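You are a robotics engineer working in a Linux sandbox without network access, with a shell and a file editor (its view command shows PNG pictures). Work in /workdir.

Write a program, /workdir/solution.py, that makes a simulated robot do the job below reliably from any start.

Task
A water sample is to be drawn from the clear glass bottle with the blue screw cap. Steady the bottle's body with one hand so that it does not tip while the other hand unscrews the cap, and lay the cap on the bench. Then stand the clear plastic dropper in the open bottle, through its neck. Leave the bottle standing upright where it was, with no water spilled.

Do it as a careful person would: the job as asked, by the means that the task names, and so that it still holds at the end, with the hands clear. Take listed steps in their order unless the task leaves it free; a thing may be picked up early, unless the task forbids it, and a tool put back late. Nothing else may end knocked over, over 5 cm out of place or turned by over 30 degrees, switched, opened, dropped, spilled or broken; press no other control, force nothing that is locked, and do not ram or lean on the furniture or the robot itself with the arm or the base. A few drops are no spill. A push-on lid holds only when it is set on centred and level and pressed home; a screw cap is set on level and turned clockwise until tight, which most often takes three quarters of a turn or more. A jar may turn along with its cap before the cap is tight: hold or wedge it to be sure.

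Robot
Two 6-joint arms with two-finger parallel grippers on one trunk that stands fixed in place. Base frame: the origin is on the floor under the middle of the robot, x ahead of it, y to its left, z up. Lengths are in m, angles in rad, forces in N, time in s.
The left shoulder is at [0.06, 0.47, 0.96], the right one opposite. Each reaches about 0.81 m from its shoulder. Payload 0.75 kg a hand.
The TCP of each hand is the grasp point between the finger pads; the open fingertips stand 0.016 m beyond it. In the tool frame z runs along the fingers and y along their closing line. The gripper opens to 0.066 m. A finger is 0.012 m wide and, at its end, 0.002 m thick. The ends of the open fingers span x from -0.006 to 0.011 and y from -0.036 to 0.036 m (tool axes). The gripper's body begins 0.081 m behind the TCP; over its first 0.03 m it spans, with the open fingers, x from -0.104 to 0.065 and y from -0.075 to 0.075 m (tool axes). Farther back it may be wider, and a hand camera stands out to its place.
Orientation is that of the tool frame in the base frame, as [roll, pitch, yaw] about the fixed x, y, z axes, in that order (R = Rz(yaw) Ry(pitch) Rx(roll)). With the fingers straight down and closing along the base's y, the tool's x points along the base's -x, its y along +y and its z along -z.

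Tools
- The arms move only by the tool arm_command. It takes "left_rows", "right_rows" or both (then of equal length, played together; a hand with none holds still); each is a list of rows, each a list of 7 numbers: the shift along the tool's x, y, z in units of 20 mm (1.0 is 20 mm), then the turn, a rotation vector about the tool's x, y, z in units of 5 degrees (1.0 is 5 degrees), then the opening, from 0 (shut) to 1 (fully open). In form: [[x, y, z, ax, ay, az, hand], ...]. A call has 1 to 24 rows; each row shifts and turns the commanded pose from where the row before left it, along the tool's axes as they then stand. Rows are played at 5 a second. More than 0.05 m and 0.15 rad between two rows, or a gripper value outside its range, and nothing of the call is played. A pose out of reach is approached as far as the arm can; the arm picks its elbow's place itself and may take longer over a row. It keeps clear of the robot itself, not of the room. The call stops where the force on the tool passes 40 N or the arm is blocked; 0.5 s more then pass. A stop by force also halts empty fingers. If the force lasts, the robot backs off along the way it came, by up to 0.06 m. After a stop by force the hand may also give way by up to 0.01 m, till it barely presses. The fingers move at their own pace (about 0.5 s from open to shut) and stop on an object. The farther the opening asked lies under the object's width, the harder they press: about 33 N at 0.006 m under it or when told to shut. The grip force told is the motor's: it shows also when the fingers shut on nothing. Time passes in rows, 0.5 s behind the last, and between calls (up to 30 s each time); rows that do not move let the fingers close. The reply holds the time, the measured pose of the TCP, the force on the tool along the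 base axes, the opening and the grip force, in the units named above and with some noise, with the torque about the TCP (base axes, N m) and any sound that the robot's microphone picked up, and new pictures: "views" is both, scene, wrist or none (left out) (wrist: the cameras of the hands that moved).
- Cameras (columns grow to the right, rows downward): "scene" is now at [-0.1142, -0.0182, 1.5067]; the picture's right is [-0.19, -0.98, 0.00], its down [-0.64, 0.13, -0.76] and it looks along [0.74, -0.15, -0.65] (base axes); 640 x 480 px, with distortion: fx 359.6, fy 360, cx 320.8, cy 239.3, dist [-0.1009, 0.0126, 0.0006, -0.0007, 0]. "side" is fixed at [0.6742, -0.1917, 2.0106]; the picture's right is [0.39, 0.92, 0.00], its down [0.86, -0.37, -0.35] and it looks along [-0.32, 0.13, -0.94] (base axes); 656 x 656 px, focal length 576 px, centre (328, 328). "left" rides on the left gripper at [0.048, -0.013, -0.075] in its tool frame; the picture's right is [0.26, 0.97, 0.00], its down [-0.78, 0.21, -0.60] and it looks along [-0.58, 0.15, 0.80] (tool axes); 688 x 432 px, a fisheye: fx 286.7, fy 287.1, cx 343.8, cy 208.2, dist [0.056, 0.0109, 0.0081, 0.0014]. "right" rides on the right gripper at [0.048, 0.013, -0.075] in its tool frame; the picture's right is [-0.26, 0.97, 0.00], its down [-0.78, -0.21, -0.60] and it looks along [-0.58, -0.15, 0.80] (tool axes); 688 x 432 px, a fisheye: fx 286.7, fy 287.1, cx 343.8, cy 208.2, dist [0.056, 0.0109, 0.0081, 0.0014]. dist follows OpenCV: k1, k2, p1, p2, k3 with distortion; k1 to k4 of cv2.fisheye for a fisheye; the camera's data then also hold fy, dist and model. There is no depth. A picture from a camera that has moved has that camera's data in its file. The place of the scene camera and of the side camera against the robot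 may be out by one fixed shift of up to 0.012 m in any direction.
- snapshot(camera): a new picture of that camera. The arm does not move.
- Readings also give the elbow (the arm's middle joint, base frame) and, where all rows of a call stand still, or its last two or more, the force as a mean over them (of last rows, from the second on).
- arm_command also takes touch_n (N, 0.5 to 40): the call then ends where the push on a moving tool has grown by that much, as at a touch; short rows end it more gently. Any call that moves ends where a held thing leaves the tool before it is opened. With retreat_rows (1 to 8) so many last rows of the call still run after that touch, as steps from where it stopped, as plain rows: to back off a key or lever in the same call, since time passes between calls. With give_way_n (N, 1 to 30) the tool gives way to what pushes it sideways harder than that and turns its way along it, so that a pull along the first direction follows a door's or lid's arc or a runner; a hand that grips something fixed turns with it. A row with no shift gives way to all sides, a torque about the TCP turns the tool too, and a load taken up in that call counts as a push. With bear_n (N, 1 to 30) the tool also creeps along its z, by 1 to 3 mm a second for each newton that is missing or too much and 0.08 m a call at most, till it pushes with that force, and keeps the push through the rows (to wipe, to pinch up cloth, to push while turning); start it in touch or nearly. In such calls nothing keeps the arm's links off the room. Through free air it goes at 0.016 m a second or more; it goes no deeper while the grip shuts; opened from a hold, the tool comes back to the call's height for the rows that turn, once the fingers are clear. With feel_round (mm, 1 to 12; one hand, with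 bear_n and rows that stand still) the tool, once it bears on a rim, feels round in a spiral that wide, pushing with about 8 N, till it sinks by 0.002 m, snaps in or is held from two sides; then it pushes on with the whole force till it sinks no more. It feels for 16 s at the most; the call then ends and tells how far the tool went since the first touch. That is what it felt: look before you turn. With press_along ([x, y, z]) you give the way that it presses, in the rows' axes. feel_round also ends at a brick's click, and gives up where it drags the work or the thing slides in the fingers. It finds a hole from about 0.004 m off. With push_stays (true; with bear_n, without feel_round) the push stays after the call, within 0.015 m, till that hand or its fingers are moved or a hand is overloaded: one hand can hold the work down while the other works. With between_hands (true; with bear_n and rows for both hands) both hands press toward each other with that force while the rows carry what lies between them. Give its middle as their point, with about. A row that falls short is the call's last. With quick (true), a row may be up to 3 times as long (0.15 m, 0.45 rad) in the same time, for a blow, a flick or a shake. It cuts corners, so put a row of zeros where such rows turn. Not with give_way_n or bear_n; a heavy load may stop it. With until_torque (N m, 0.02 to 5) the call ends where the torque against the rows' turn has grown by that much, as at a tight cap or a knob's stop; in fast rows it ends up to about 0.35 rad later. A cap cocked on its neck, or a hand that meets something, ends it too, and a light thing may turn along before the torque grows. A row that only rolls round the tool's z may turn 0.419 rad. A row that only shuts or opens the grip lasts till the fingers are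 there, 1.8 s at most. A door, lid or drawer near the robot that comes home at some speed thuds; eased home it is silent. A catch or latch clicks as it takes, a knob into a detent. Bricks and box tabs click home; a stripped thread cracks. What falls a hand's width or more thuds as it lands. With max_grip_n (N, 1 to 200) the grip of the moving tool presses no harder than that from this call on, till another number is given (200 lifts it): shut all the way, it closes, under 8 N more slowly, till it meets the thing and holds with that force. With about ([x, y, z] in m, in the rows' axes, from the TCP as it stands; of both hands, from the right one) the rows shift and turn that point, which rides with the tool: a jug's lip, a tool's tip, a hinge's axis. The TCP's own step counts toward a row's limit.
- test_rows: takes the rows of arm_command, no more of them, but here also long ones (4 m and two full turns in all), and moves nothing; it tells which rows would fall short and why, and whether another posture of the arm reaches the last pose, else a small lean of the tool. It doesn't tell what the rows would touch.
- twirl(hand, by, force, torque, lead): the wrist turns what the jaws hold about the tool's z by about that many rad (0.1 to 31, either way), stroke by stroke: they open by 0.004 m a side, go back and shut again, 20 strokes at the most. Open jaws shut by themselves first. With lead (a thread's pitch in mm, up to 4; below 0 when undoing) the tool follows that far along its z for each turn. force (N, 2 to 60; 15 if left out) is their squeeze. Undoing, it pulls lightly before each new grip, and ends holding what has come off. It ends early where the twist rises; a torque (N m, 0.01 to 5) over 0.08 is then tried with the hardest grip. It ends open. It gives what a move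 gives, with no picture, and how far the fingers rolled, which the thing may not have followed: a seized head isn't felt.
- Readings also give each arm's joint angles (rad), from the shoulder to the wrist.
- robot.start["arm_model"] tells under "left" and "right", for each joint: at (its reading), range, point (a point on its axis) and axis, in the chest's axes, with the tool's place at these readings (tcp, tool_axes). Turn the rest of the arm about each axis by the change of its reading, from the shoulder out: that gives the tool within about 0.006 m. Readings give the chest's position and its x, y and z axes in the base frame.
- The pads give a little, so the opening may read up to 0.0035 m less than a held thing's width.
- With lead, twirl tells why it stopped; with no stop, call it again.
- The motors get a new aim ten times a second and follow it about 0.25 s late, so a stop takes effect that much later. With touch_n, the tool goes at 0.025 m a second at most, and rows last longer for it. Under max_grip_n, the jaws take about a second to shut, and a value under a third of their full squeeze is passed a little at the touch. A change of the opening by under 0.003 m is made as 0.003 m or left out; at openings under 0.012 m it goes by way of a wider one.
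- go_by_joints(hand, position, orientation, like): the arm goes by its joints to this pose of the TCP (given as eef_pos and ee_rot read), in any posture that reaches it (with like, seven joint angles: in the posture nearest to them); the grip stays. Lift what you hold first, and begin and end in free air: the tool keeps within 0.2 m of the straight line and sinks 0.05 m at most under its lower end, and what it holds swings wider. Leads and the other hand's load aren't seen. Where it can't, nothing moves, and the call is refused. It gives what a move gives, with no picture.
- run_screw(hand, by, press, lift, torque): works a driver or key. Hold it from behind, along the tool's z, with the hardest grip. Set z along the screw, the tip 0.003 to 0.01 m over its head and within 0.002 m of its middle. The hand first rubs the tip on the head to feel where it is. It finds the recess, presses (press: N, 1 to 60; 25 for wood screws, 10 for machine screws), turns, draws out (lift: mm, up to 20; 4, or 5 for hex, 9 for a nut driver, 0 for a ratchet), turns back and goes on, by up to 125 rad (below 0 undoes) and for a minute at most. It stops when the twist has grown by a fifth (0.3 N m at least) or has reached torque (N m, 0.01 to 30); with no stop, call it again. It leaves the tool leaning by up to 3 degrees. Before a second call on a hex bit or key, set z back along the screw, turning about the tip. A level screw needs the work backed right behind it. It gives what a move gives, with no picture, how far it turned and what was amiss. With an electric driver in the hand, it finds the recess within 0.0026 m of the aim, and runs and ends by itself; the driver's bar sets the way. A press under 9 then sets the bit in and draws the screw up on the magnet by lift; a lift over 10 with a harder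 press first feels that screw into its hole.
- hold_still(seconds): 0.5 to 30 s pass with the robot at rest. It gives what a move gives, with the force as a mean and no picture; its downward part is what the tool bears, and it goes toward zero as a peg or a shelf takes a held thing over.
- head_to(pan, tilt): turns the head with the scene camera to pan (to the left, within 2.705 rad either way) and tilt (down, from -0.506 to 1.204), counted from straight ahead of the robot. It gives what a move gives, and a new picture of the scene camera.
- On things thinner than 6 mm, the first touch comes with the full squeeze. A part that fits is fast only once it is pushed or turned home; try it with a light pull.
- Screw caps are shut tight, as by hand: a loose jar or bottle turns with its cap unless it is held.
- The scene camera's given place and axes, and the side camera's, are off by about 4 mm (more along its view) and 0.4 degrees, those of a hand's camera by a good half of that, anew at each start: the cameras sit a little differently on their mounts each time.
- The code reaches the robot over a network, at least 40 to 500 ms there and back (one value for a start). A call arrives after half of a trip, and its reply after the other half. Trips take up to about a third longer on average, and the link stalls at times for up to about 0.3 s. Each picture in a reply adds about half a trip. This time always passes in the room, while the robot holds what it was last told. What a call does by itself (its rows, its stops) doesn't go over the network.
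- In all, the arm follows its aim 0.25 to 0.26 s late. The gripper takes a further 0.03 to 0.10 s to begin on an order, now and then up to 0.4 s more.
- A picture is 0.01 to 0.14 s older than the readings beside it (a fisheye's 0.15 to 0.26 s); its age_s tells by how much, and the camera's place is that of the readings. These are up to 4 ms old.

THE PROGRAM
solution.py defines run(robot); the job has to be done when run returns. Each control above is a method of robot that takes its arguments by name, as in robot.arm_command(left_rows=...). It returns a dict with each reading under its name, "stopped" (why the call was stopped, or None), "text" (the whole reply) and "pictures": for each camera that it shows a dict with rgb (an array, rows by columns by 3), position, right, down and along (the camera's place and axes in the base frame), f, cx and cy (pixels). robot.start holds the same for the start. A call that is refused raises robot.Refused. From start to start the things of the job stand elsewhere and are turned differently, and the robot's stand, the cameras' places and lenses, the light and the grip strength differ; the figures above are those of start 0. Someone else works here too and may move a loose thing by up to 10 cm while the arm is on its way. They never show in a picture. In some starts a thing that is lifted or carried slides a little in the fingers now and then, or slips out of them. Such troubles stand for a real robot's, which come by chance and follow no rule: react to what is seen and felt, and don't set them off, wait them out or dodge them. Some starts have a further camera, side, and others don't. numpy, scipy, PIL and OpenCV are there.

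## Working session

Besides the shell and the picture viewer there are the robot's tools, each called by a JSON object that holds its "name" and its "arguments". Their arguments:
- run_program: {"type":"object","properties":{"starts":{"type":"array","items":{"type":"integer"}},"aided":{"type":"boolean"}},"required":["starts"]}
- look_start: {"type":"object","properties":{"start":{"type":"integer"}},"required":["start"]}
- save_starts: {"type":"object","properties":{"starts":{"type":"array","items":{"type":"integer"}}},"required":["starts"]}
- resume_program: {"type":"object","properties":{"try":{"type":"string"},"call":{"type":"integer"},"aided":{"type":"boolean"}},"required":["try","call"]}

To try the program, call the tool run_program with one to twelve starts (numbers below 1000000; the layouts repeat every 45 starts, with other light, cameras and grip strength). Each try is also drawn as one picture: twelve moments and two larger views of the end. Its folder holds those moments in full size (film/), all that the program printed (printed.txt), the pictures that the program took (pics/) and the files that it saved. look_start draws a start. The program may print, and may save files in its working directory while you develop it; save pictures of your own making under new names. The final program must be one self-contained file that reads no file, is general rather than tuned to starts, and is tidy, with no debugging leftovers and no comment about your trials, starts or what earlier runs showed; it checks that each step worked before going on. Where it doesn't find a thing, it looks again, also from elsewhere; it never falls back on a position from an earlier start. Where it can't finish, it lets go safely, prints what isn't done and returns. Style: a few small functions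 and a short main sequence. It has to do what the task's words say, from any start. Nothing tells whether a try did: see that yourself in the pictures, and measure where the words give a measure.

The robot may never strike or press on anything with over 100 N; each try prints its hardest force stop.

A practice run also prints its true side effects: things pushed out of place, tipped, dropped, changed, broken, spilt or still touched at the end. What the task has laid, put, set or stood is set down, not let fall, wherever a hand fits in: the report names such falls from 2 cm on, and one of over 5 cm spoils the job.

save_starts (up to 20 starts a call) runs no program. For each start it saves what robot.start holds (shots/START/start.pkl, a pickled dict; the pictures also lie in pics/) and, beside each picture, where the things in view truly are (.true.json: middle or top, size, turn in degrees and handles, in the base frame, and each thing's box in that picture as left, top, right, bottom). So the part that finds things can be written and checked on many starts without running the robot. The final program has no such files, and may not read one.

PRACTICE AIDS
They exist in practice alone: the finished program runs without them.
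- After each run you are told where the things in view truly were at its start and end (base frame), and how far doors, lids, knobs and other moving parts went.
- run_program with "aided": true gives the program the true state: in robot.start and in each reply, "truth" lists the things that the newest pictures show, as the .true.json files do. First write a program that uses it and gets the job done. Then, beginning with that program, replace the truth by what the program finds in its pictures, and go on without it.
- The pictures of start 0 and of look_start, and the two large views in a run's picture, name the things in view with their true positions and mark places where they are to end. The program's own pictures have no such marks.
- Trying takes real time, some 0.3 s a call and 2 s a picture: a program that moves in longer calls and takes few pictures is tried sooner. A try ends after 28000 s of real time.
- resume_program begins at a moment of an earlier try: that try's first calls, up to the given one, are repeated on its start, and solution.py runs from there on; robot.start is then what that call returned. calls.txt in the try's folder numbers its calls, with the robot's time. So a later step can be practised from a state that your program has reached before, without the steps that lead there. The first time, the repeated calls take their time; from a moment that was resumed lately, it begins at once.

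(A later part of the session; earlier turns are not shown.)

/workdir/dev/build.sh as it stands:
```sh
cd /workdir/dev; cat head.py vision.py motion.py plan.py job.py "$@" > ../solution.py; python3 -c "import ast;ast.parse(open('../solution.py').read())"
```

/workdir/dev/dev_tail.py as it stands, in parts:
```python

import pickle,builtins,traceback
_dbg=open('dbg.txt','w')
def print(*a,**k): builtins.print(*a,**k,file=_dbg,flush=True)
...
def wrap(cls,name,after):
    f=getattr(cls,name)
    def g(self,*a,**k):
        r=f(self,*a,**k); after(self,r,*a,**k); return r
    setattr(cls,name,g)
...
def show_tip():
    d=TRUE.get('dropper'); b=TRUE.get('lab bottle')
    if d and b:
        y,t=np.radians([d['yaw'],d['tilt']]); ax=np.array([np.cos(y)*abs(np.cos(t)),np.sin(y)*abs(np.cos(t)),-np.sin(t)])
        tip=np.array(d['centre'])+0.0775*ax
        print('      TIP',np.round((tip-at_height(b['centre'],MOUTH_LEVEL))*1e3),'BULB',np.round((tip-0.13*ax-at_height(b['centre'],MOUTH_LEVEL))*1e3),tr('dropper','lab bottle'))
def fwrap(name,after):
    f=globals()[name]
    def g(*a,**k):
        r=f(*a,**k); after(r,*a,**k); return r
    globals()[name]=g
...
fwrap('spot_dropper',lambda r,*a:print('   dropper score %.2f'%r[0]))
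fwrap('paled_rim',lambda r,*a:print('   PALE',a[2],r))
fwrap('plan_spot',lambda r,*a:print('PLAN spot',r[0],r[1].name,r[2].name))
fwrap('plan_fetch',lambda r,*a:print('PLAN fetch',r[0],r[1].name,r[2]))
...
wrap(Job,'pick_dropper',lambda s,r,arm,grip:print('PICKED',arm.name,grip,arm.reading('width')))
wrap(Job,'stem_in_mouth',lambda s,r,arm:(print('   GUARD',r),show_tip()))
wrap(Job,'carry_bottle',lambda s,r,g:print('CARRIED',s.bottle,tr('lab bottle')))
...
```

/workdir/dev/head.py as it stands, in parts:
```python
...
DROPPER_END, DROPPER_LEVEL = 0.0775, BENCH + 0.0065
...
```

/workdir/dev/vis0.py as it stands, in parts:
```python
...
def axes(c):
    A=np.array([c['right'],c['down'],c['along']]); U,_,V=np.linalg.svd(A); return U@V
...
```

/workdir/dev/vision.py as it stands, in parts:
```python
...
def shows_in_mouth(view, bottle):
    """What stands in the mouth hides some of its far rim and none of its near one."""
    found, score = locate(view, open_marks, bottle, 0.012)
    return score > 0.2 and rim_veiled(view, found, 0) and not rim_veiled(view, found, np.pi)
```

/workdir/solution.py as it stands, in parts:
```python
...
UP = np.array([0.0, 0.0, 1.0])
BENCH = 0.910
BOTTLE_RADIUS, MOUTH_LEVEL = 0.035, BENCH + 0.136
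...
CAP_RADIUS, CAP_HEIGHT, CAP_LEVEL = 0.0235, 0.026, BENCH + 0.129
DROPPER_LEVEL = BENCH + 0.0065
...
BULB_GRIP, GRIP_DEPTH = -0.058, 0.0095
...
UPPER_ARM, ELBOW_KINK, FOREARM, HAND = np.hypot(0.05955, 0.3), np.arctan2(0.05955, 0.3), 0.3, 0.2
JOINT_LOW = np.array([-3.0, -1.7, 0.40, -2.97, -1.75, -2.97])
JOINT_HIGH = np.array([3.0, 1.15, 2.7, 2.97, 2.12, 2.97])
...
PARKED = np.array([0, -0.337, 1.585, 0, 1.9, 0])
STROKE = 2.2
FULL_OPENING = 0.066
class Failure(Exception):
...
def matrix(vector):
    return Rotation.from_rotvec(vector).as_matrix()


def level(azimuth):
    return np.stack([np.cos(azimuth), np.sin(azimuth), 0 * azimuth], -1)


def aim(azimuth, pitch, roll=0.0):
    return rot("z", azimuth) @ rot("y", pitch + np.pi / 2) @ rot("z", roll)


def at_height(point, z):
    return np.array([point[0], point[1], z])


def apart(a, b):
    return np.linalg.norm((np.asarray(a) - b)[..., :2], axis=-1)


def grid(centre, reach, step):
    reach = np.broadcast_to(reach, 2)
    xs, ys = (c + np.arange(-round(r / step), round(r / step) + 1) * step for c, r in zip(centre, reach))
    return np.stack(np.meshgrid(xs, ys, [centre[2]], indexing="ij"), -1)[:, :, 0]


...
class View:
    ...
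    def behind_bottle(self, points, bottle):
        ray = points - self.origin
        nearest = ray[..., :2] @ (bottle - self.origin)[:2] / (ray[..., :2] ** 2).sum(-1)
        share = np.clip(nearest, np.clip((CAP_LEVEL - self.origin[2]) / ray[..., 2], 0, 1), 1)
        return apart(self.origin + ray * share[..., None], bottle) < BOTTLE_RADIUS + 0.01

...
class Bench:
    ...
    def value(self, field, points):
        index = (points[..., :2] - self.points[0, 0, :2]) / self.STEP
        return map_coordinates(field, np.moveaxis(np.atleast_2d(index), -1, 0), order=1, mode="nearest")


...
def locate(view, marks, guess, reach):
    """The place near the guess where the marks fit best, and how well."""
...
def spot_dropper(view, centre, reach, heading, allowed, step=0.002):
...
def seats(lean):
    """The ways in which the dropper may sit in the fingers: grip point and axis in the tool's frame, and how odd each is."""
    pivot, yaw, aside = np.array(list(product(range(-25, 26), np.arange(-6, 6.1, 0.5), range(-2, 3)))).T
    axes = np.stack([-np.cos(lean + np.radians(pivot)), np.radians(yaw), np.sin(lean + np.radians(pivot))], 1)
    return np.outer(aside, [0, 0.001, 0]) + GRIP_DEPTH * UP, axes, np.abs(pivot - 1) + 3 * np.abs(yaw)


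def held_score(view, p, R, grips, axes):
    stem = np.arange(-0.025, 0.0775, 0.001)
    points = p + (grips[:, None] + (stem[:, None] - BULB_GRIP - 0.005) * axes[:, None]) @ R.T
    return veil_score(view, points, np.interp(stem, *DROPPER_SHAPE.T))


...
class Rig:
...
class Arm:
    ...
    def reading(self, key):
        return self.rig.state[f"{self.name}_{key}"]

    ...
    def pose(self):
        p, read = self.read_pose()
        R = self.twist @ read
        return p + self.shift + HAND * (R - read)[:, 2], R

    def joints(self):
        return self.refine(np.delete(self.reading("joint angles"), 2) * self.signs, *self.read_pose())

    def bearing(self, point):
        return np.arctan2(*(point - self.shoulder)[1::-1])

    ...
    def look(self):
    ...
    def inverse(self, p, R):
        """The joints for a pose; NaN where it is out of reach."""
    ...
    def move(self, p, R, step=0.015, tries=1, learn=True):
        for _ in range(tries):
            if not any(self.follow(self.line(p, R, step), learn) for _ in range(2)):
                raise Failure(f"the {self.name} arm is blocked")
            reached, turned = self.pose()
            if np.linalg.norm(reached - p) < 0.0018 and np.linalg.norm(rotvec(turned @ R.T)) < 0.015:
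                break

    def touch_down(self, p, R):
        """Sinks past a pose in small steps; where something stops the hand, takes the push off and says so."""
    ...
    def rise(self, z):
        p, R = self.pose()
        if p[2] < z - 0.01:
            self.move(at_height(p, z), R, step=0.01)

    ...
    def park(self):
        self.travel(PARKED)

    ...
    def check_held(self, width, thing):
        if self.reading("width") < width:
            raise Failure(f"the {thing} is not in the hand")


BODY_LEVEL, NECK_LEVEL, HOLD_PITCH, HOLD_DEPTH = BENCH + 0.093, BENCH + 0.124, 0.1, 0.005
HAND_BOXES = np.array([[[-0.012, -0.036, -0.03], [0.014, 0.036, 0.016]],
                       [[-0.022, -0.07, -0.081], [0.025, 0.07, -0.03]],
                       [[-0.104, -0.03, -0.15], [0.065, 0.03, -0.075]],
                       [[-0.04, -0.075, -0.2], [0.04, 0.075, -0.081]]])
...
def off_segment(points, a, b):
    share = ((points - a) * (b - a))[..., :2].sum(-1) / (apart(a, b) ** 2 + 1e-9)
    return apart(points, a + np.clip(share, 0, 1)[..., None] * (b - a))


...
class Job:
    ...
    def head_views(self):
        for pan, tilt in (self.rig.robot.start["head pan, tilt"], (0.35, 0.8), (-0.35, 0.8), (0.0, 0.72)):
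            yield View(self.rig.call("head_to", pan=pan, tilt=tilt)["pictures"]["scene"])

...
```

```bash
cd /workdir/dev
cat > plan.py <<'E'
# Planning

def cheapest(options):
    return min(options, key=lambda option: option[0])


def dropper_points(dropper):
    return dropper[0] + np.linspace(-DROPPER_END, DROPPER_END, 9)[:, None] * level(dropper[1])


def clearance(p, R, bottle):
    heights = np.linspace(0.02, 0.125, 8)
    local = (at_height(bottle, BENCH) + heights[:, None] * UP - p) @ R
    outside = np.maximum(HAND_BOXES[:, :1] - local, local - HAND_BOXES[:, 1:]).clip(0)
    return (np.linalg.norm(outside, axis=2) - np.interp(heights, [0.085, 0.115], [BOTTLE_RADIUS, 0.02])).min()


def strain(arm, poses):
    """How near a way through these poses comes to the joints' limits or to a straight wrist."""
    path = np.array([arm.inverse(*pose) for pose in poses])
    margin = np.minimum(path - JOINT_LOW, JOINT_HIGH - path)
    if not (margin.min() > 0 and np.all(np.abs(np.diff(path, axis=0)) < 0.9)):
        return np.inf
    cramped = ([0.2, 0.2, 0.5, 0.2, 0.2, 0.2] - margin).max()
    return float(3 * max(cramped, 0.3 - path[:, 4].min(), 0) + 0.1 * abs(path[0, 3]))


def approach_cost(arm, poses, bottle):
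    """The strain on the way down to a thing, and more where the hand passes close to the bottle."""
    cost = strain(arm, poses)
    if np.isfinite(cost):
        way = np.vstack([np.linspace(poses[0][0], poses[1][0], 4), poses[2][0]])
        cost += 100 * max(0.022 - min(clearance(p, poses[0][1], bottle) for p in way), 0)
    return cost


def hold_pose(arm, bottle, back=HOLD_DEPTH, z=NECK_LEVEL, pitch=HOLD_PITCH):
    """Points the hand at the bottle, in the arm's own plane so that the wrist can pass through straight."""
    askew = np.arctan2(*(arm.twist @ aim(arm.bearing(bottle), HOLD_PITCH))[1::-1, 2]) - arm.bearing(bottle)
    azimuth = arm.bearing(bottle) + askew * (1 - (HAND + back) / apart(bottle, arm.shoulder))
    return at_height(bottle - back * level(azimuth), z), aim(azimuth, pitch)


def lookout_pose(arm, bottle):
    distance = apart(bottle, arm.shoulder)
    far = np.interp(distance, [0.5, 0.72], [0, 1])
    return hold_pose(arm, bottle, max(0.1 + 0.1 * far, distance - 0.52), BENCH + 0.26 + 0.04 * far, 1.1 - 0.2 * far)


def survey_pose(arm, point):
    azimuth, pitch = arm.bearing(point), np.interp(apart(point, arm.shoulder), [0.45, 0.75], [np.pi / 2, 0.9])
    return at_height(point - (0.05 + 0.18 / np.tan(pitch)) * level(azimuth), BENCH + 0.19), aim(azimuth, pitch)


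def cap_poses(arm, place, roll=0.0):
    """The poses above, near and at a cap on the bench."""
    azimuth = arm.bearing(place)
    R, p = aim(azimuth, np.pi / 2, roll), at_height(place, BENCH + 0.02)
    above = at_height(p - max(apart(p, arm.shoulder) - 0.45, 0) * level(azimuth), BENCH + 0.19)
    return [(above, R), (p + 0.04 * UP, R), (p, R)]


def pick_poses(arm, dropper, grip):
    """The same for the dropper. A grip is its place along it, the hand's lean along and across it, and its turn."""
    (centre, heading), (along, lean, across, turn) = dropper, grip
    R = matrix(across * level(heading)) @ aim(heading + turn, np.pi / 2 - lean)
    p = centre + along * level(heading) - GRIP_DEPTH * R[:, 2]
    return [(p + 0.17 * UP - 0.07 * level(arm.bearing(p)), R), (p - 0.06 * R[:, 2], R), (p, R)]


def insert_poses(arm, bottle, lean, swing, seat=None):
    """The poses that hang the dropper plumb: well above the mouth, just over it, halfway in, and standing."""
    R = aim(arm.bearing(bottle) + swing, lean, np.pi)
    grip, axis = seat or (GRIP_DEPTH * UP, -UP @ R)
    R = matrix(np.cross(UP, R @ axis)) @ R
    return [(at_height(bottle, MOUTH_LEVEL + z) - R @ grip, R) for z in (0.18, 0.158, 0.097, 0.014)]


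def plan_spot(arms, bench, bottle, dropper):
    """Where to open the bottle, and which hands carry it there, hold it and unscrew its cap."""
    options = []
    spots = np.vstack([bottle, grid([0.42, 0, CAP_LEVEL], [0.1, 0.26], 0.01).reshape(-1, 3)])
    for (twister, holder), spot in product((arms, arms[::-1]), spots):
        carrier = holder if apart([bottle, spot], holder.shoulder).max() < 0.72 else twister
        stretch = max(apart(spot, twister.shoulder) - 0.478, apart(spot, holder.shoulder) - 0.76,
                      apart(bottle, carrier.shoulder) - 0.74)
        if stretch < 0.025 and apart(spot, twister.shoulder) > 0.43:
            room = bench.value(bench.room, np.linspace(bottle, spot, 20))
            crowding = 3 * (np.linspace(min(room[0], 0.06), 0.06, 20) - room).max().clip(0)
            crowding += (0.065 - off_segment(dropper_points(dropper), bottle, spot).min()).clip(0)
            effort = apart(bottle, spot) + apart(spot, holder.shoulder) / 2 + 0.25 * (carrier is twister)
            options.append((effort + 20 * (crowding + max(stretch, 0)), spot, carrier, holder, twister))
    if not options:
        raise Failure("the bottle stands out of reach")
    return cheapest(options)[1:]


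def plan_station(arms, home, spot):
    """Where the open bottle waits for the dropper: at home, unless that is too far off to lower the dropper in."""
    if min(apart(home, arm.shoulder) for arm in arms) < 0.675:
        return home
    return home + 0.09 * (spot - home) / apart(spot, home)


def plan_cap_place(arm, bench, bottle, home, dropper):
    """A free place off the dropper, off the bottle's way home and off the hand's way to the bottle."""
    places = grid([0.42, 0, BENCH], [0.16, 0.4], 0.01).reshape(-1, 3)
    to_hand, room = arm.shoulder if apart(bottle, home) > 0.03 else bottle, bench.value(bench.room, places)
    lack = np.max([apart(places, arm.shoulder) - 0.52, 0.05 - room,
                   0.14 - apart(places, bottle), 0.1 - off_segment(places, bottle, home),
                   0.09 - off_segment(places, bottle, to_hand), 0.09 - off_segment(places, home, to_hand),
                   0.1 - apart(places[:, None], dropper_points(dropper)).min(1)], axis=0)
    return places[(20 * lack.clip(0) + 3 * (0.08 - room).clip(0) + apart(places, bottle)).argmin()]


def plan_cap_pick(arms, cap, bottle):
    return cheapest([(approach_cost(arm, cap_poses(arm, cap, roll), bottle) + 0.1 * abs(roll), arm, roll)
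                     for arm in arms for roll in np.arange(-2.4, 2.5, 0.4)])


def plan_insert(arm, bottle, lean):
    return min((strain(arm, insert_poses(arm, bottle, lean, swing)) + 0.2 * abs(swing), swing)
               for swing in (-0.9, -0.6, -0.35, 0.35, 0.6, 0.9))


def pick_cost(arm, dropper, grip, bottle):
    return approach_cost(arm, pick_poses(arm, dropper, grip), bottle) + 2 * abs(grip[2])


def plan_pick(arms, dropper, bottle):
    """The arm and the grip on the bulb that serve best to stand the dropper in the bottle."""
    options = []
    for arm, lean in product(arms, (0.0, 0.17, 0.35, 0.52, 0.7)):
        ahead = plan_insert(arm, bottle, lean)[0] + 0.6 * abs(lean - 0.15)
        grips = [(BULB_GRIP, lean, across, 0) for across in (0, -0.15, 0.15)]
        options += [(ahead + pick_cost(arm, dropper, grip, bottle), arm, grip) for grip in grips]
    return cheapest(options)


def plan_fetch(arms, dropper, bottle):
    """The arm and the grip that serve best just to lay the dropper elsewhere."""
    grips = product((-0.055, -0.02, 0.015), (0.0, 0.25, 0.5, 0.7), (0, -0.15, 0.15, -0.3, 0.3), (0, np.pi))
    return cheapest([(pick_cost(arm, dropper, grip, bottle) + 3 * abs(grip[0] + 0.055) + 0.2 * grip[1], arm, grip)
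                     for grip in grips for arm in arms])


def plan_lay(arms, arm, grip, bench, dropper, bottle, cap):
    """The nearest way to lay the dropper so that it can be taken for the bottle, if there is one."""
    centre, heading = dropper
    moves = product(grid(centre, 0.24, 0.03).reshape(-1, 3), np.arange(-2, 2.1, 0.4))
    options = [(np.inf, None)]
    for place, turn in sorted(moves, key=lambda move: apart(move[0], centre) + 0.08 * abs(move[1])):
        way = [(centre + s * (place - centre), heading + s * turn) for s in np.linspace(0, 1, 6)]
        points = np.array([dropper_points(step) for step in way])
        if (bench.value(bench.room, points[-1]).min() < 0.025 or apart(points[-1], cap).min() < 0.065
                or apart(points[1:], bottle).min() < 0.06):
            continue
        poses = [pick_poses(arm, step, grip)[2] for step in way]
        cost = strain(arm, poses) - strain(arm, poses[:1]) + approach_cost(arm, pick_poses(arm, way[-1], grip), bottle)
        if cost < 0.8 and min(clearance(*pose, bottle) for pose in poses[1:]) > 0.015:
            options.append((max(cost, plan_pick(arms, way[-1], bottle)[0]), way[-1]))
            if options[-1][0] < 0.4:
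                break
    return cheapest(options)[1]


E
cat > job.py <<'E'
# The job

class Job:
    """What is known of the things, and the steps that are done with them."""

    def __init__(self, robot):
        self.rig = Rig(robot)
        self.arms = [Arm(self.rig, "left"), Arm(self.rig, "right")]
        self.bench = self.bottle = self.dropper = self.cap = None
        self.first_seen = self.home = None  # the bottle's first place, to the head and to the hand that carries it
        self.spot = self.station = self.carrier = self.holder = self.twister = None
        self.keeper = None  # the hand that is on the bottle
        self.load = None  # the hand that holds the cap or the dropper, and the poses that lay it down
        self.decoys = []  # places where the head saw a dropper and the hand saw none
        self.capped, self.dropped = True, False

    def bottle_in(self, view, guess, reach):
        found, score = locate(view, capped_marks if self.capped else open_marks, guess, reach)
        return found if score > (0.45 if self.capped else 0.3 if np.max(reach) < 0.05 else 0.42) else None

    def dropper_in(self, view, centre, reach, heading=None, decoys=()):
        def allowed(points):
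            off_decoys = np.all([apart(points, decoy) > 0.06 for decoy in decoys], axis=0)
            return self.bench.value(self.bench.bare, points) & off_decoys & ~view.behind_bottle(points, self.bottle)

        score, found = spot_dropper(view, centre, reach, heading, allowed)
        return found if score > (0.38 if heading is None else 0.27) else None

    def find_bottle(self):
        """Looks with the head; where that fails, with a hand at the place where the bottle was left."""
        for view in self.rig.head_views():
            found = None if self.capped else self.bottle_in(view, self.bottle, 0.045)
            if found is None:
                found = self.bottle_in(view, np.array([0.5, 0, CAP_LEVEL]), [0.26, 0.38])
            if found is not None:
                self.bottle = at_height(found, CAP_LEVEL)
                self.bench = self.bench or Bench(view, self.bottle)
                return
        if self.home is None:
            raise Failure("the bottle is not in sight")
        self.carrier.reach(*lookout_pose(self.carrier, self.bottle))
        self.sight_bottle(self.carrier, 0.045)
        self.carrier.park()
        self.bottle = self.bottle + self.first_seen - self.home

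    def find_dropper(self):
        """Looks with the head; where that fails, a hand is to look where it last lay, or else behind the bottle."""
        areas = [(self.dropper[0], 0.12)] if self.dropper else []
        for view in self.rig.head_views():
            for area in areas + [(np.array([0.45, 0, DROPPER_LEVEL]), [0.2, 0.36])]:
                found = self.dropper_in(view, *area, decoys=self.decoys)
                if found:
                    self.dropper = found
                    return
        self.dropper, self.decoys = self.dropper or (at_height(self.bottle + [0.1, 0, 0], DROPPER_LEVEL), 0.0), []

    def find_cap(self):
        for view in self.rig.head_views():
            self.cap, score = locate(view, cap_marks, np.array([0.45, 0, BENCH + CAP_HEIGHT / 2]), [0.22, 0.4])
            if score > 0.6:
                return
        raise Failure("the cap is not in sight")

    def sight_bottle(self, arm, reach):
        """From above, the bottle also tells the hand's true height; from its own level, only the way to it."""
        view = arm.look()
        found = self.bottle_in(view, self.bottle, reach)
        if found is None:
            raise Failure("the bottle is not where it was seen")
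        if view.origin[2] > MOUTH_LEVEL + 0.02:
            arm.shift[2] += CAP_LEVEL - found[2]
        else:
            found = view.origin + (found - view.origin) * apart(self.bottle, view.origin) / apart(found, view.origin)
        self.bottle = at_height(found, CAP_LEVEL)

    def take_bottle(self, arm):
        self.leave_bottle()
        arm.reach(*lookout_pose(arm, self.bottle))
        self.sight_bottle(arm, 0.045)
        for back, z, pitch, reach in ((0.1, BENCH + 0.19, 0.7, 0.02), (0.06, NECK_LEVEL - 0.008, HOLD_PITCH, 0.012)):
            arm.move(*hold_pose(arm, self.bottle, back, z, pitch), tries=2)
            if self.capped:
                self.sight_bottle(arm, reach)
            else:
                arm.look()
        self.keeper = arm
        self.grip_neck(self.bottle)

    def held_bottle(self):
        p, R = self.keeper.pose()
        return at_height(p + HOLD_DEPTH * R[:, 2], CAP_LEVEL)

    def grip_neck(self, place):
        self.keeper.grip(FULL_OPENING)
        self.keeper.move(*hold_pose(self.keeper, place), step=0.008, tries=2)
        if not 0.03 < self.keeper.grip(0) < 0.052:
            raise Failure("the bottle's neck is not in the hand")
        self.bottle = self.held_bottle()

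    def grip_body(self):
        """The body is wider than the hand opens, so the fingers bear down on its upper end and shut there."""
        arm = self.keeper
        for z in BODY_LEVEL - np.array([0, 0.005, 0.01]):
            arm.grip(0.064)
            arm.move(*hold_pose(arm, self.bottle, z=BODY_LEVEL + 0.02), step=0.004, tries=2)
            arm.move(*hold_pose(arm, self.bottle, z=z), step=0.003, learn=False)
            if arm.grip(0) > 0.06:
                return
        raise Failure("the bottle's body is not in the hand")

    def carry_bottle(self, goal):
        """Lifts the bottle by its neck and stands it at the goal, or short of it as soon as it slides."""
        arm, length = self.keeper, apart(self.bottle, goal)
        if length < 0.012:
            return
        z, width = arm.pose()[0][2], arm.reading("width")
        for place in np.linspace(self.bottle, goal, int(length / 0.03) + 2):
            arm.move(*hold_pose(arm, place, z=z + 0.018), step=0.006, tries=2)
            slid = abs(arm.reading("width") - width) > 0.0006 or arm.pose()[0][2] > z + 0.026
            if slid:
                break
        arm.touch_down(*hold_pose(arm, place, z=z))
        self.bottle = self.held_bottle()
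        if slid:
            raise Failure("the bottle slid in the fingers")

    def leave_bottle(self):
        if self.keeper is not None:
            arm, self.bottle, self.keeper = self.keeper, self.held_bottle(), None
            arm.grip(FULL_OPENING)
            arm.rise(NECK_LEVEL)
            arm.move(*hold_pose(arm, self.bottle, 0.06), step=0.008)
            arm.move(*hold_pose(arm, self.bottle, 0.12, BENCH + 0.22, 0.7))
            arm.park()

    def bottle_off(self, place):
        self.find_bottle()
        return apart(self.bottle - self.first_seen, place - self.home)

    def stand_bottle(self, place):
        if place is not None and self.bottle_off(place) > 0.025:
            self.take_bottle(self.carrier)
            self.carry_bottle(place)
            self.leave_bottle()
            if self.bottle_off(place) > 0.04:
                raise Failure("the bottle does not stand in its place")

    def steady_bottle(self):
        """Brings the bottle within reach of both hands and takes hold of its body."""
        self.find_bottle()
        if self.home is None:
            self.first_seen = self.bottle
            self.find_dropper()
            plan = plan_spot(self.arms, self.bench, self.bottle, self.dropper)
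            self.spot, self.carrier, self.holder, self.twister = plan
        self.take_bottle(self.carrier)
        if self.home is None:
            self.home, self.station = self.bottle, plan_station(self.arms, self.bottle, self.spot)
        self.carry_bottle(self.spot)
        if self.holder is not self.carrier:
            self.take_bottle(self.holder)
        self.grip_body()

    def centre_over_cap(self, arm, roll):
        azimuth = arm.bearing(self.bottle)
        arm.reach(self.bottle - 0.07 * level(azimuth) + 0.091 * UP, aim(azimuth, np.pi / 2))
        self.sight_bottle(arm, 0.045)
        arm.move(self.bottle + 0.046 * UP, aim(azimuth, np.pi / 2, roll), step=0.025, tries=2)
        self.sight_bottle(arm, 0.02)
        arm.move(self.bottle + 0.01 * UP, aim(azimuth, np.pi / 2, roll), step=0.01, tries=3)

    def cap_lifts_off(self, arm):
        (p, R), held = arm.pose(), self.keeper.pose()[0]
        arm.move(p + 0.015 * UP, R, step=0.004, learn=False)
        if arm.reading("width") > 0.04 and (arm.pose()[0] - p - self.keeper.pose()[0] + held)[2] > 0.009:
            return True
        arm.grip(0.058)
        arm.move(p, R, step=0.004, tries=3)
        return False

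    def unscrew(self, arm):
        self.centre_over_cap(arm, STROKE / 2 - 1.2 * arm.side)
        for stroke in range(12):
            if not 0.04 < arm.grip(0) < 0.052:
                raise Failure("the cap is not in the hand")
            arm.roll(-STROKE)
            self.keeper.check_held(0.05, "bottle")
            if stroke >= 3 and self.cap_lifts_off(arm):
                return
            arm.grip(0.058)
            arm.roll(STROKE)
        raise Failure("the cap does not come off")

    def keep_place_for_cap(self, arm):
        self.cap = plan_cap_place(arm, self.bench, self.bottle, self.home, self.dropper)
        self.load = arm, cap_poses(arm, self.cap)

    def open_bottle(self):
        if not self.capped:
            return
        self.steady_bottle()
        arm = self.twister
        self.unscrew(arm)
        self.capped = False
        self.keep_place_for_cap(arm)
        p, R = arm.pose()
        arm.move(p + 0.03 * UP, R, step=0.006)
        arm.move(p + 0.05 * UP - 0.11 * level(arm.bearing(p)), aim(arm.bearing(p), np.pi / 2))
        if self.holder is self.carrier:
            self.grip_neck(self.held_bottle())
            self.carry_bottle(self.station)
        self.leave_bottle()

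    def set_down(self):
        """Lays what a hand holds at the place that is kept for it."""
        arm, (above, near, down) = self.load
        if arm.reading("width") > 0.003:
            arm.move(*near, step=0.02, tries=2)
            arm.move(down[0] + 0.012 * UP, down[1], step=0.01, tries=3)
            arm.touch_down(*down)
        self.load, self.dropped = None, arm.reading("width") < 0.003
        if not self.dropped:
            arm.grip(arm.reading("width") + 0.024)
            arm.move(*near, step=0.01)
        arm.move(*above)
        arm.grip(FULL_OPENING)
        arm.park()

    def take_up_cap(self):
        self.find_cap()
        cost, arm, roll = plan_cap_pick(self.arms, self.cap, self.bottle)
        if cost > 1.5:
            raise Failure("the cap lies out of reach")
        arm.reach(*survey_pose(arm, self.cap))
        cap, score = locate(arm.look(), cap_marks, self.cap, 0.045)
        if score < 0.45:
            raise Failure("the cap is not where it was seen")
        above, near, down = cap_poses(arm, cap, roll)
        arm.reach(*above)
        arm.move(*near, tries=2)
        arm.move(*down, step=0.008, tries=2)
        arm.grip(0)
        self.keep_place_for_cap(arm)
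        arm.move(*above)

    def lay_cap(self):
        if self.dropped:
            self.take_up_cap()
        if self.load:
            arm, poses = self.load
            arm.move(*poses[0], step=0.02)
            self.set_down()
        if self.capped or self.dropped:
            raise Failure("the cap is not in the hand")

    def survey_dropper(self, arm):
        """Looks at the dropper from above; tells whether it lies as it was thought to."""
        centre, heading = self.dropper
        for aside in (0, 0.06):
            arm.reach(*survey_pose(arm, centre + aside * level(arm.bearing(centre) + 2.2 * arm.side)))
            view = arm.look()
            self.dropper = self.dropper_in(view, centre, 0.12) or self.dropper_in(view, centre, 0.035, heading)
            if self.dropper:
                return apart(self.dropper[0], centre) < 0.045 and np.cos(self.dropper[1] - heading) > 0.97
        self.decoys.append(centre)
        raise Failure("the dropper is not where it was seen")

    def sight_dropper(self, arm, grip):
        above, (p, R), _ = pick_poses(arm, self.dropper, grip)
        arm.reach(*above)
        for back in (0, 0.4):
            arm.move(p + back * (above[0] - p), R, tries=2)
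            found = self.dropper_in(arm.look(), self.dropper[0], 0.02, self.dropper[1])
            if found:
                return found
        raise Failure("the dropper is not where it was seen")

    def pick_dropper(self, arm, grip):
        self.dropper = self.sight_dropper(arm, grip)
        poses = pick_poses(arm, self.dropper, grip)
        self.load, (p, R) = (arm, poses), poses[2]
        arm.grip(0.036)
        arm.move(p + 0.012 * UP, R, step=0.01, tries=3)
        arm.touch_down(p, R)
        arm.grip(0)
        arm.move(p + 0.04 * UP, R, step=0.008)
        arm.check_held(0.009 if grip[0] == BULB_GRIP else 0.003, "dropper")

    def lay_dropper_anew(self, arm, grip):
        place = plan_lay(self.arms, arm, grip, self.bench, self.dropper, self.bottle, self.cap)
        if place is None:
            arm.park()
            return
        self.pick_dropper(arm, grip)
        self.load = arm, pick_poses(arm, place, grip)
        self.set_down()
        self.find_dropper()

    def take_dropper(self):
        """Takes the dropper by its bulb; where it lies badly for that, a hand first lays it anew."""
        self.find_dropper()
        for patience in np.arange(1, 4, 0.4):
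            cost, arm, grip = plan_pick(self.arms, self.dropper, self.bottle)
            if cost > patience:
                _, arm, grip = plan_fetch(self.arms, self.dropper, self.bottle)
            if not self.survey_dropper(arm):
                arm.park()
            elif cost > patience:
                self.lay_dropper_anew(arm, grip)
            else:
                self.pick_dropper(arm, grip)
                arm.move(*pick_poses(arm, self.dropper, grip)[0])
                return arm, grip[1]
        raise Failure("the dropper cannot be taken by its bulb")

    def aim_dropper(self, arm, lean, swing):
        """Looks from beside the bottle for its mouth, and gives how the dropper sits in the fingers."""
        (grips, axes, oddness), scores, sightings = seats(lean), [], 0
        for aside in (0.04, 0.06, 0.03, 0.0, 0.05, 0.03):
            p, R = insert_poses(arm, self.bottle, lean, swing)[0]
            arm.move(p - aside * arm.side * R[:, 1], R, tries=2)
            arm.check_held(0.003, "dropper")
            view = arm.look()
            scores.append(held_score(view, *arm.pose(), grips, axes))
            found = self.bottle_in(view, self.bottle, 0.045)
            if found is not None:
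                self.bottle, sightings = at_height(found, CAP_LEVEL), sightings + 1
            if sightings == 3:
                best = (np.mean(scores[-3:], axis=0) - oddness).argmax()
                return grips[best], axes[best]
        raise Failure("the bottle is not where it was seen")

    def enter_mouth(self, arm, lean):
        """Feels the dropper's stem into the mouth, and gives the pose at which the dropper will stand."""
        swing = plan_insert(arm, self.bottle, lean)[1]
        arm.reach(*insert_poses(arm, self.bottle, lean, swing)[0])
        for short in (0.004, 0.004, 0.01, -0.002):
            seat = self.aim_dropper(arm, lean, swing)
            target = self.bottle - short * level(arm.bearing(self.bottle) + swing)
            above, over, halfway, standing = insert_poses(arm, target, lean, swing, seat)
            arm.move(*over, step=0.006, tries=2)
            arm.look()
            arm.move(*over, step=0.006, tries=2)
            if not arm.touch_down(*halfway) and shows_in_mouth(arm.look(), self.bottle):
                return standing
            arm.move(*above, step=0.01)
        raise Failure("the dropper misses the mouth")

    def release_dropper(self, arm, p, R):
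        self.load = None
        arm.grip(0.04)
        for back in (0.035, 0.065, 0.1):
            arm.move(p + 0.045 * UP - back * at_height(R[:, 2], 0), R, step=0.008)
            if shows_in_mouth(arm.look(), self.bottle):
                break
        else:
            raise Failure("the dropper is not seen in the bottle")
        arm.move(p + 0.12 * UP - 0.06 * R[:, 2], R)
        arm.grip(FULL_OPENING)
        arm.park()

    def stand_dropper(self):
        if self.capped:
            raise Failure("the bottle is not open")
        self.find_bottle()
        arm, lean = self.take_dropper()
        p, R = self.enter_mouth(arm, lean)
        arm.move(p, R, step=0.006, tries=2)
        self.release_dropper(arm, p, R)

    def let_go(self):
        """Puts down whatever is held and takes the hands away."""
        self.leave_bottle()
        if self.load:
            arm, (above, near, _) = self.load
            if np.linalg.norm(arm.pose()[0] - near[0]) > 0.07:
                arm.rise(BENCH + (0.19 if arm.pose()[1][2, 2] < -0.7 else 0.31))
                arm.reach(*above)
            self.set_down()
        for arm in self.arms:
            if np.abs(arm.joints() - PARKED).max() > 0.2:
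                arm.grip(FULL_OPENING)
                arm.rise(BENCH + 0.21)
                arm.park()

    def attempt(self, step):
        """Does a step; after any trouble, lets go and begins it anew."""
        for _ in range(8):
            if succeeds(step):
                return True
            for _ in range(3):
                if succeeds(self.let_go):
                    break
        return False


def succeeds(step):
    try:
        step()
    except Failure as failure:
        print(f"Trouble: {failure}.")
        return False
    return True


def run(robot):
    job = Job(robot)
    steps = [("unscrew the cap", job.open_bottle),
             ("lay the cap on the bench", job.lay_cap),
             ("stand the bottle back", lambda: job.stand_bottle(job.station)),
             ("stand the dropper in the bottle", job.stand_dropper),
             ("leave the bottle where it was", lambda: job.stand_bottle(job.home))]
    undone = [name for name, step in steps if not job.attempt(step)]
    if undone:
        print("Not done:", "; ".join(undone))
E
python3 - <<'E'
def sub(f,a,b):
    s=open(f).read(); assert s.count(a)==1,(f,a,s.count(a)); open(f,'w').write(s.replace(a,b))
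sub('dev_tail.py',"fwrap('paled_rim',lambda r,*a:print('   PALE',a[2],r))\n","fwrap('rim_veiled',lambda r,*a:print('   PALE',a[2],r))\n")
sub('dev_tail.py',"wrap(Job,'stem_in_mouth',lambda s,r,arm:(print('   GUARD',r),show_tip()))","fwrap('shows_in_mouth',lambda r,*a:(print('   GUARD' if JOB.load else '   POST',r),show_tip()))")
sub('dev_tail.py',"import pickle,builtins,traceback","\nimport pickle,builtins,traceback")
E
sh build.sh; cd ..; wc -l solution.py; awk 'length>120{print FILENAME": "FNR": "length}' solution.py; python3 - <<'E'
import ast,re
s=open('solution.py').read(); t=ast.parse(s)
names=[n.name for n in ast.walk(t) if isinstance(n,(ast.FunctionDef,ast.ClassDef))]+[x.id for n in t.body if isinstance(n,ast.Assign) for x in ast.walk(n.targets[0]) if isinstance(x,ast.Name)]
print([n for n in names if len(re.findall(r'\b'+n+r'\b',s))<2])
E
cd dev; python3 t10.py 2>&1 | tail -48 | cut -c1-120 | paste - - | expand -t 90
```

```text
1236 solution.py
[]
0 K r H l 3.10 r (0.0, -0.15) | fetch 0.16 l [-0.06  0.7   0.    3.14] -> 0.21 r (0.17, 0) t 0.3                                                                                    Traceback (most recent call last):
  File "/workdir/dev/t10.py", line 21, in <module>                                            im=(v.sample(v.rgb,pts)[:,:,::-1]*(0.6+0.4*(b.value(b.room,pts)>0))[...,None]).astype(np.uint8).copy()
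                 ^^^^^                                                                    AttributeError: 'View' object has no attribute 'rgb'
```

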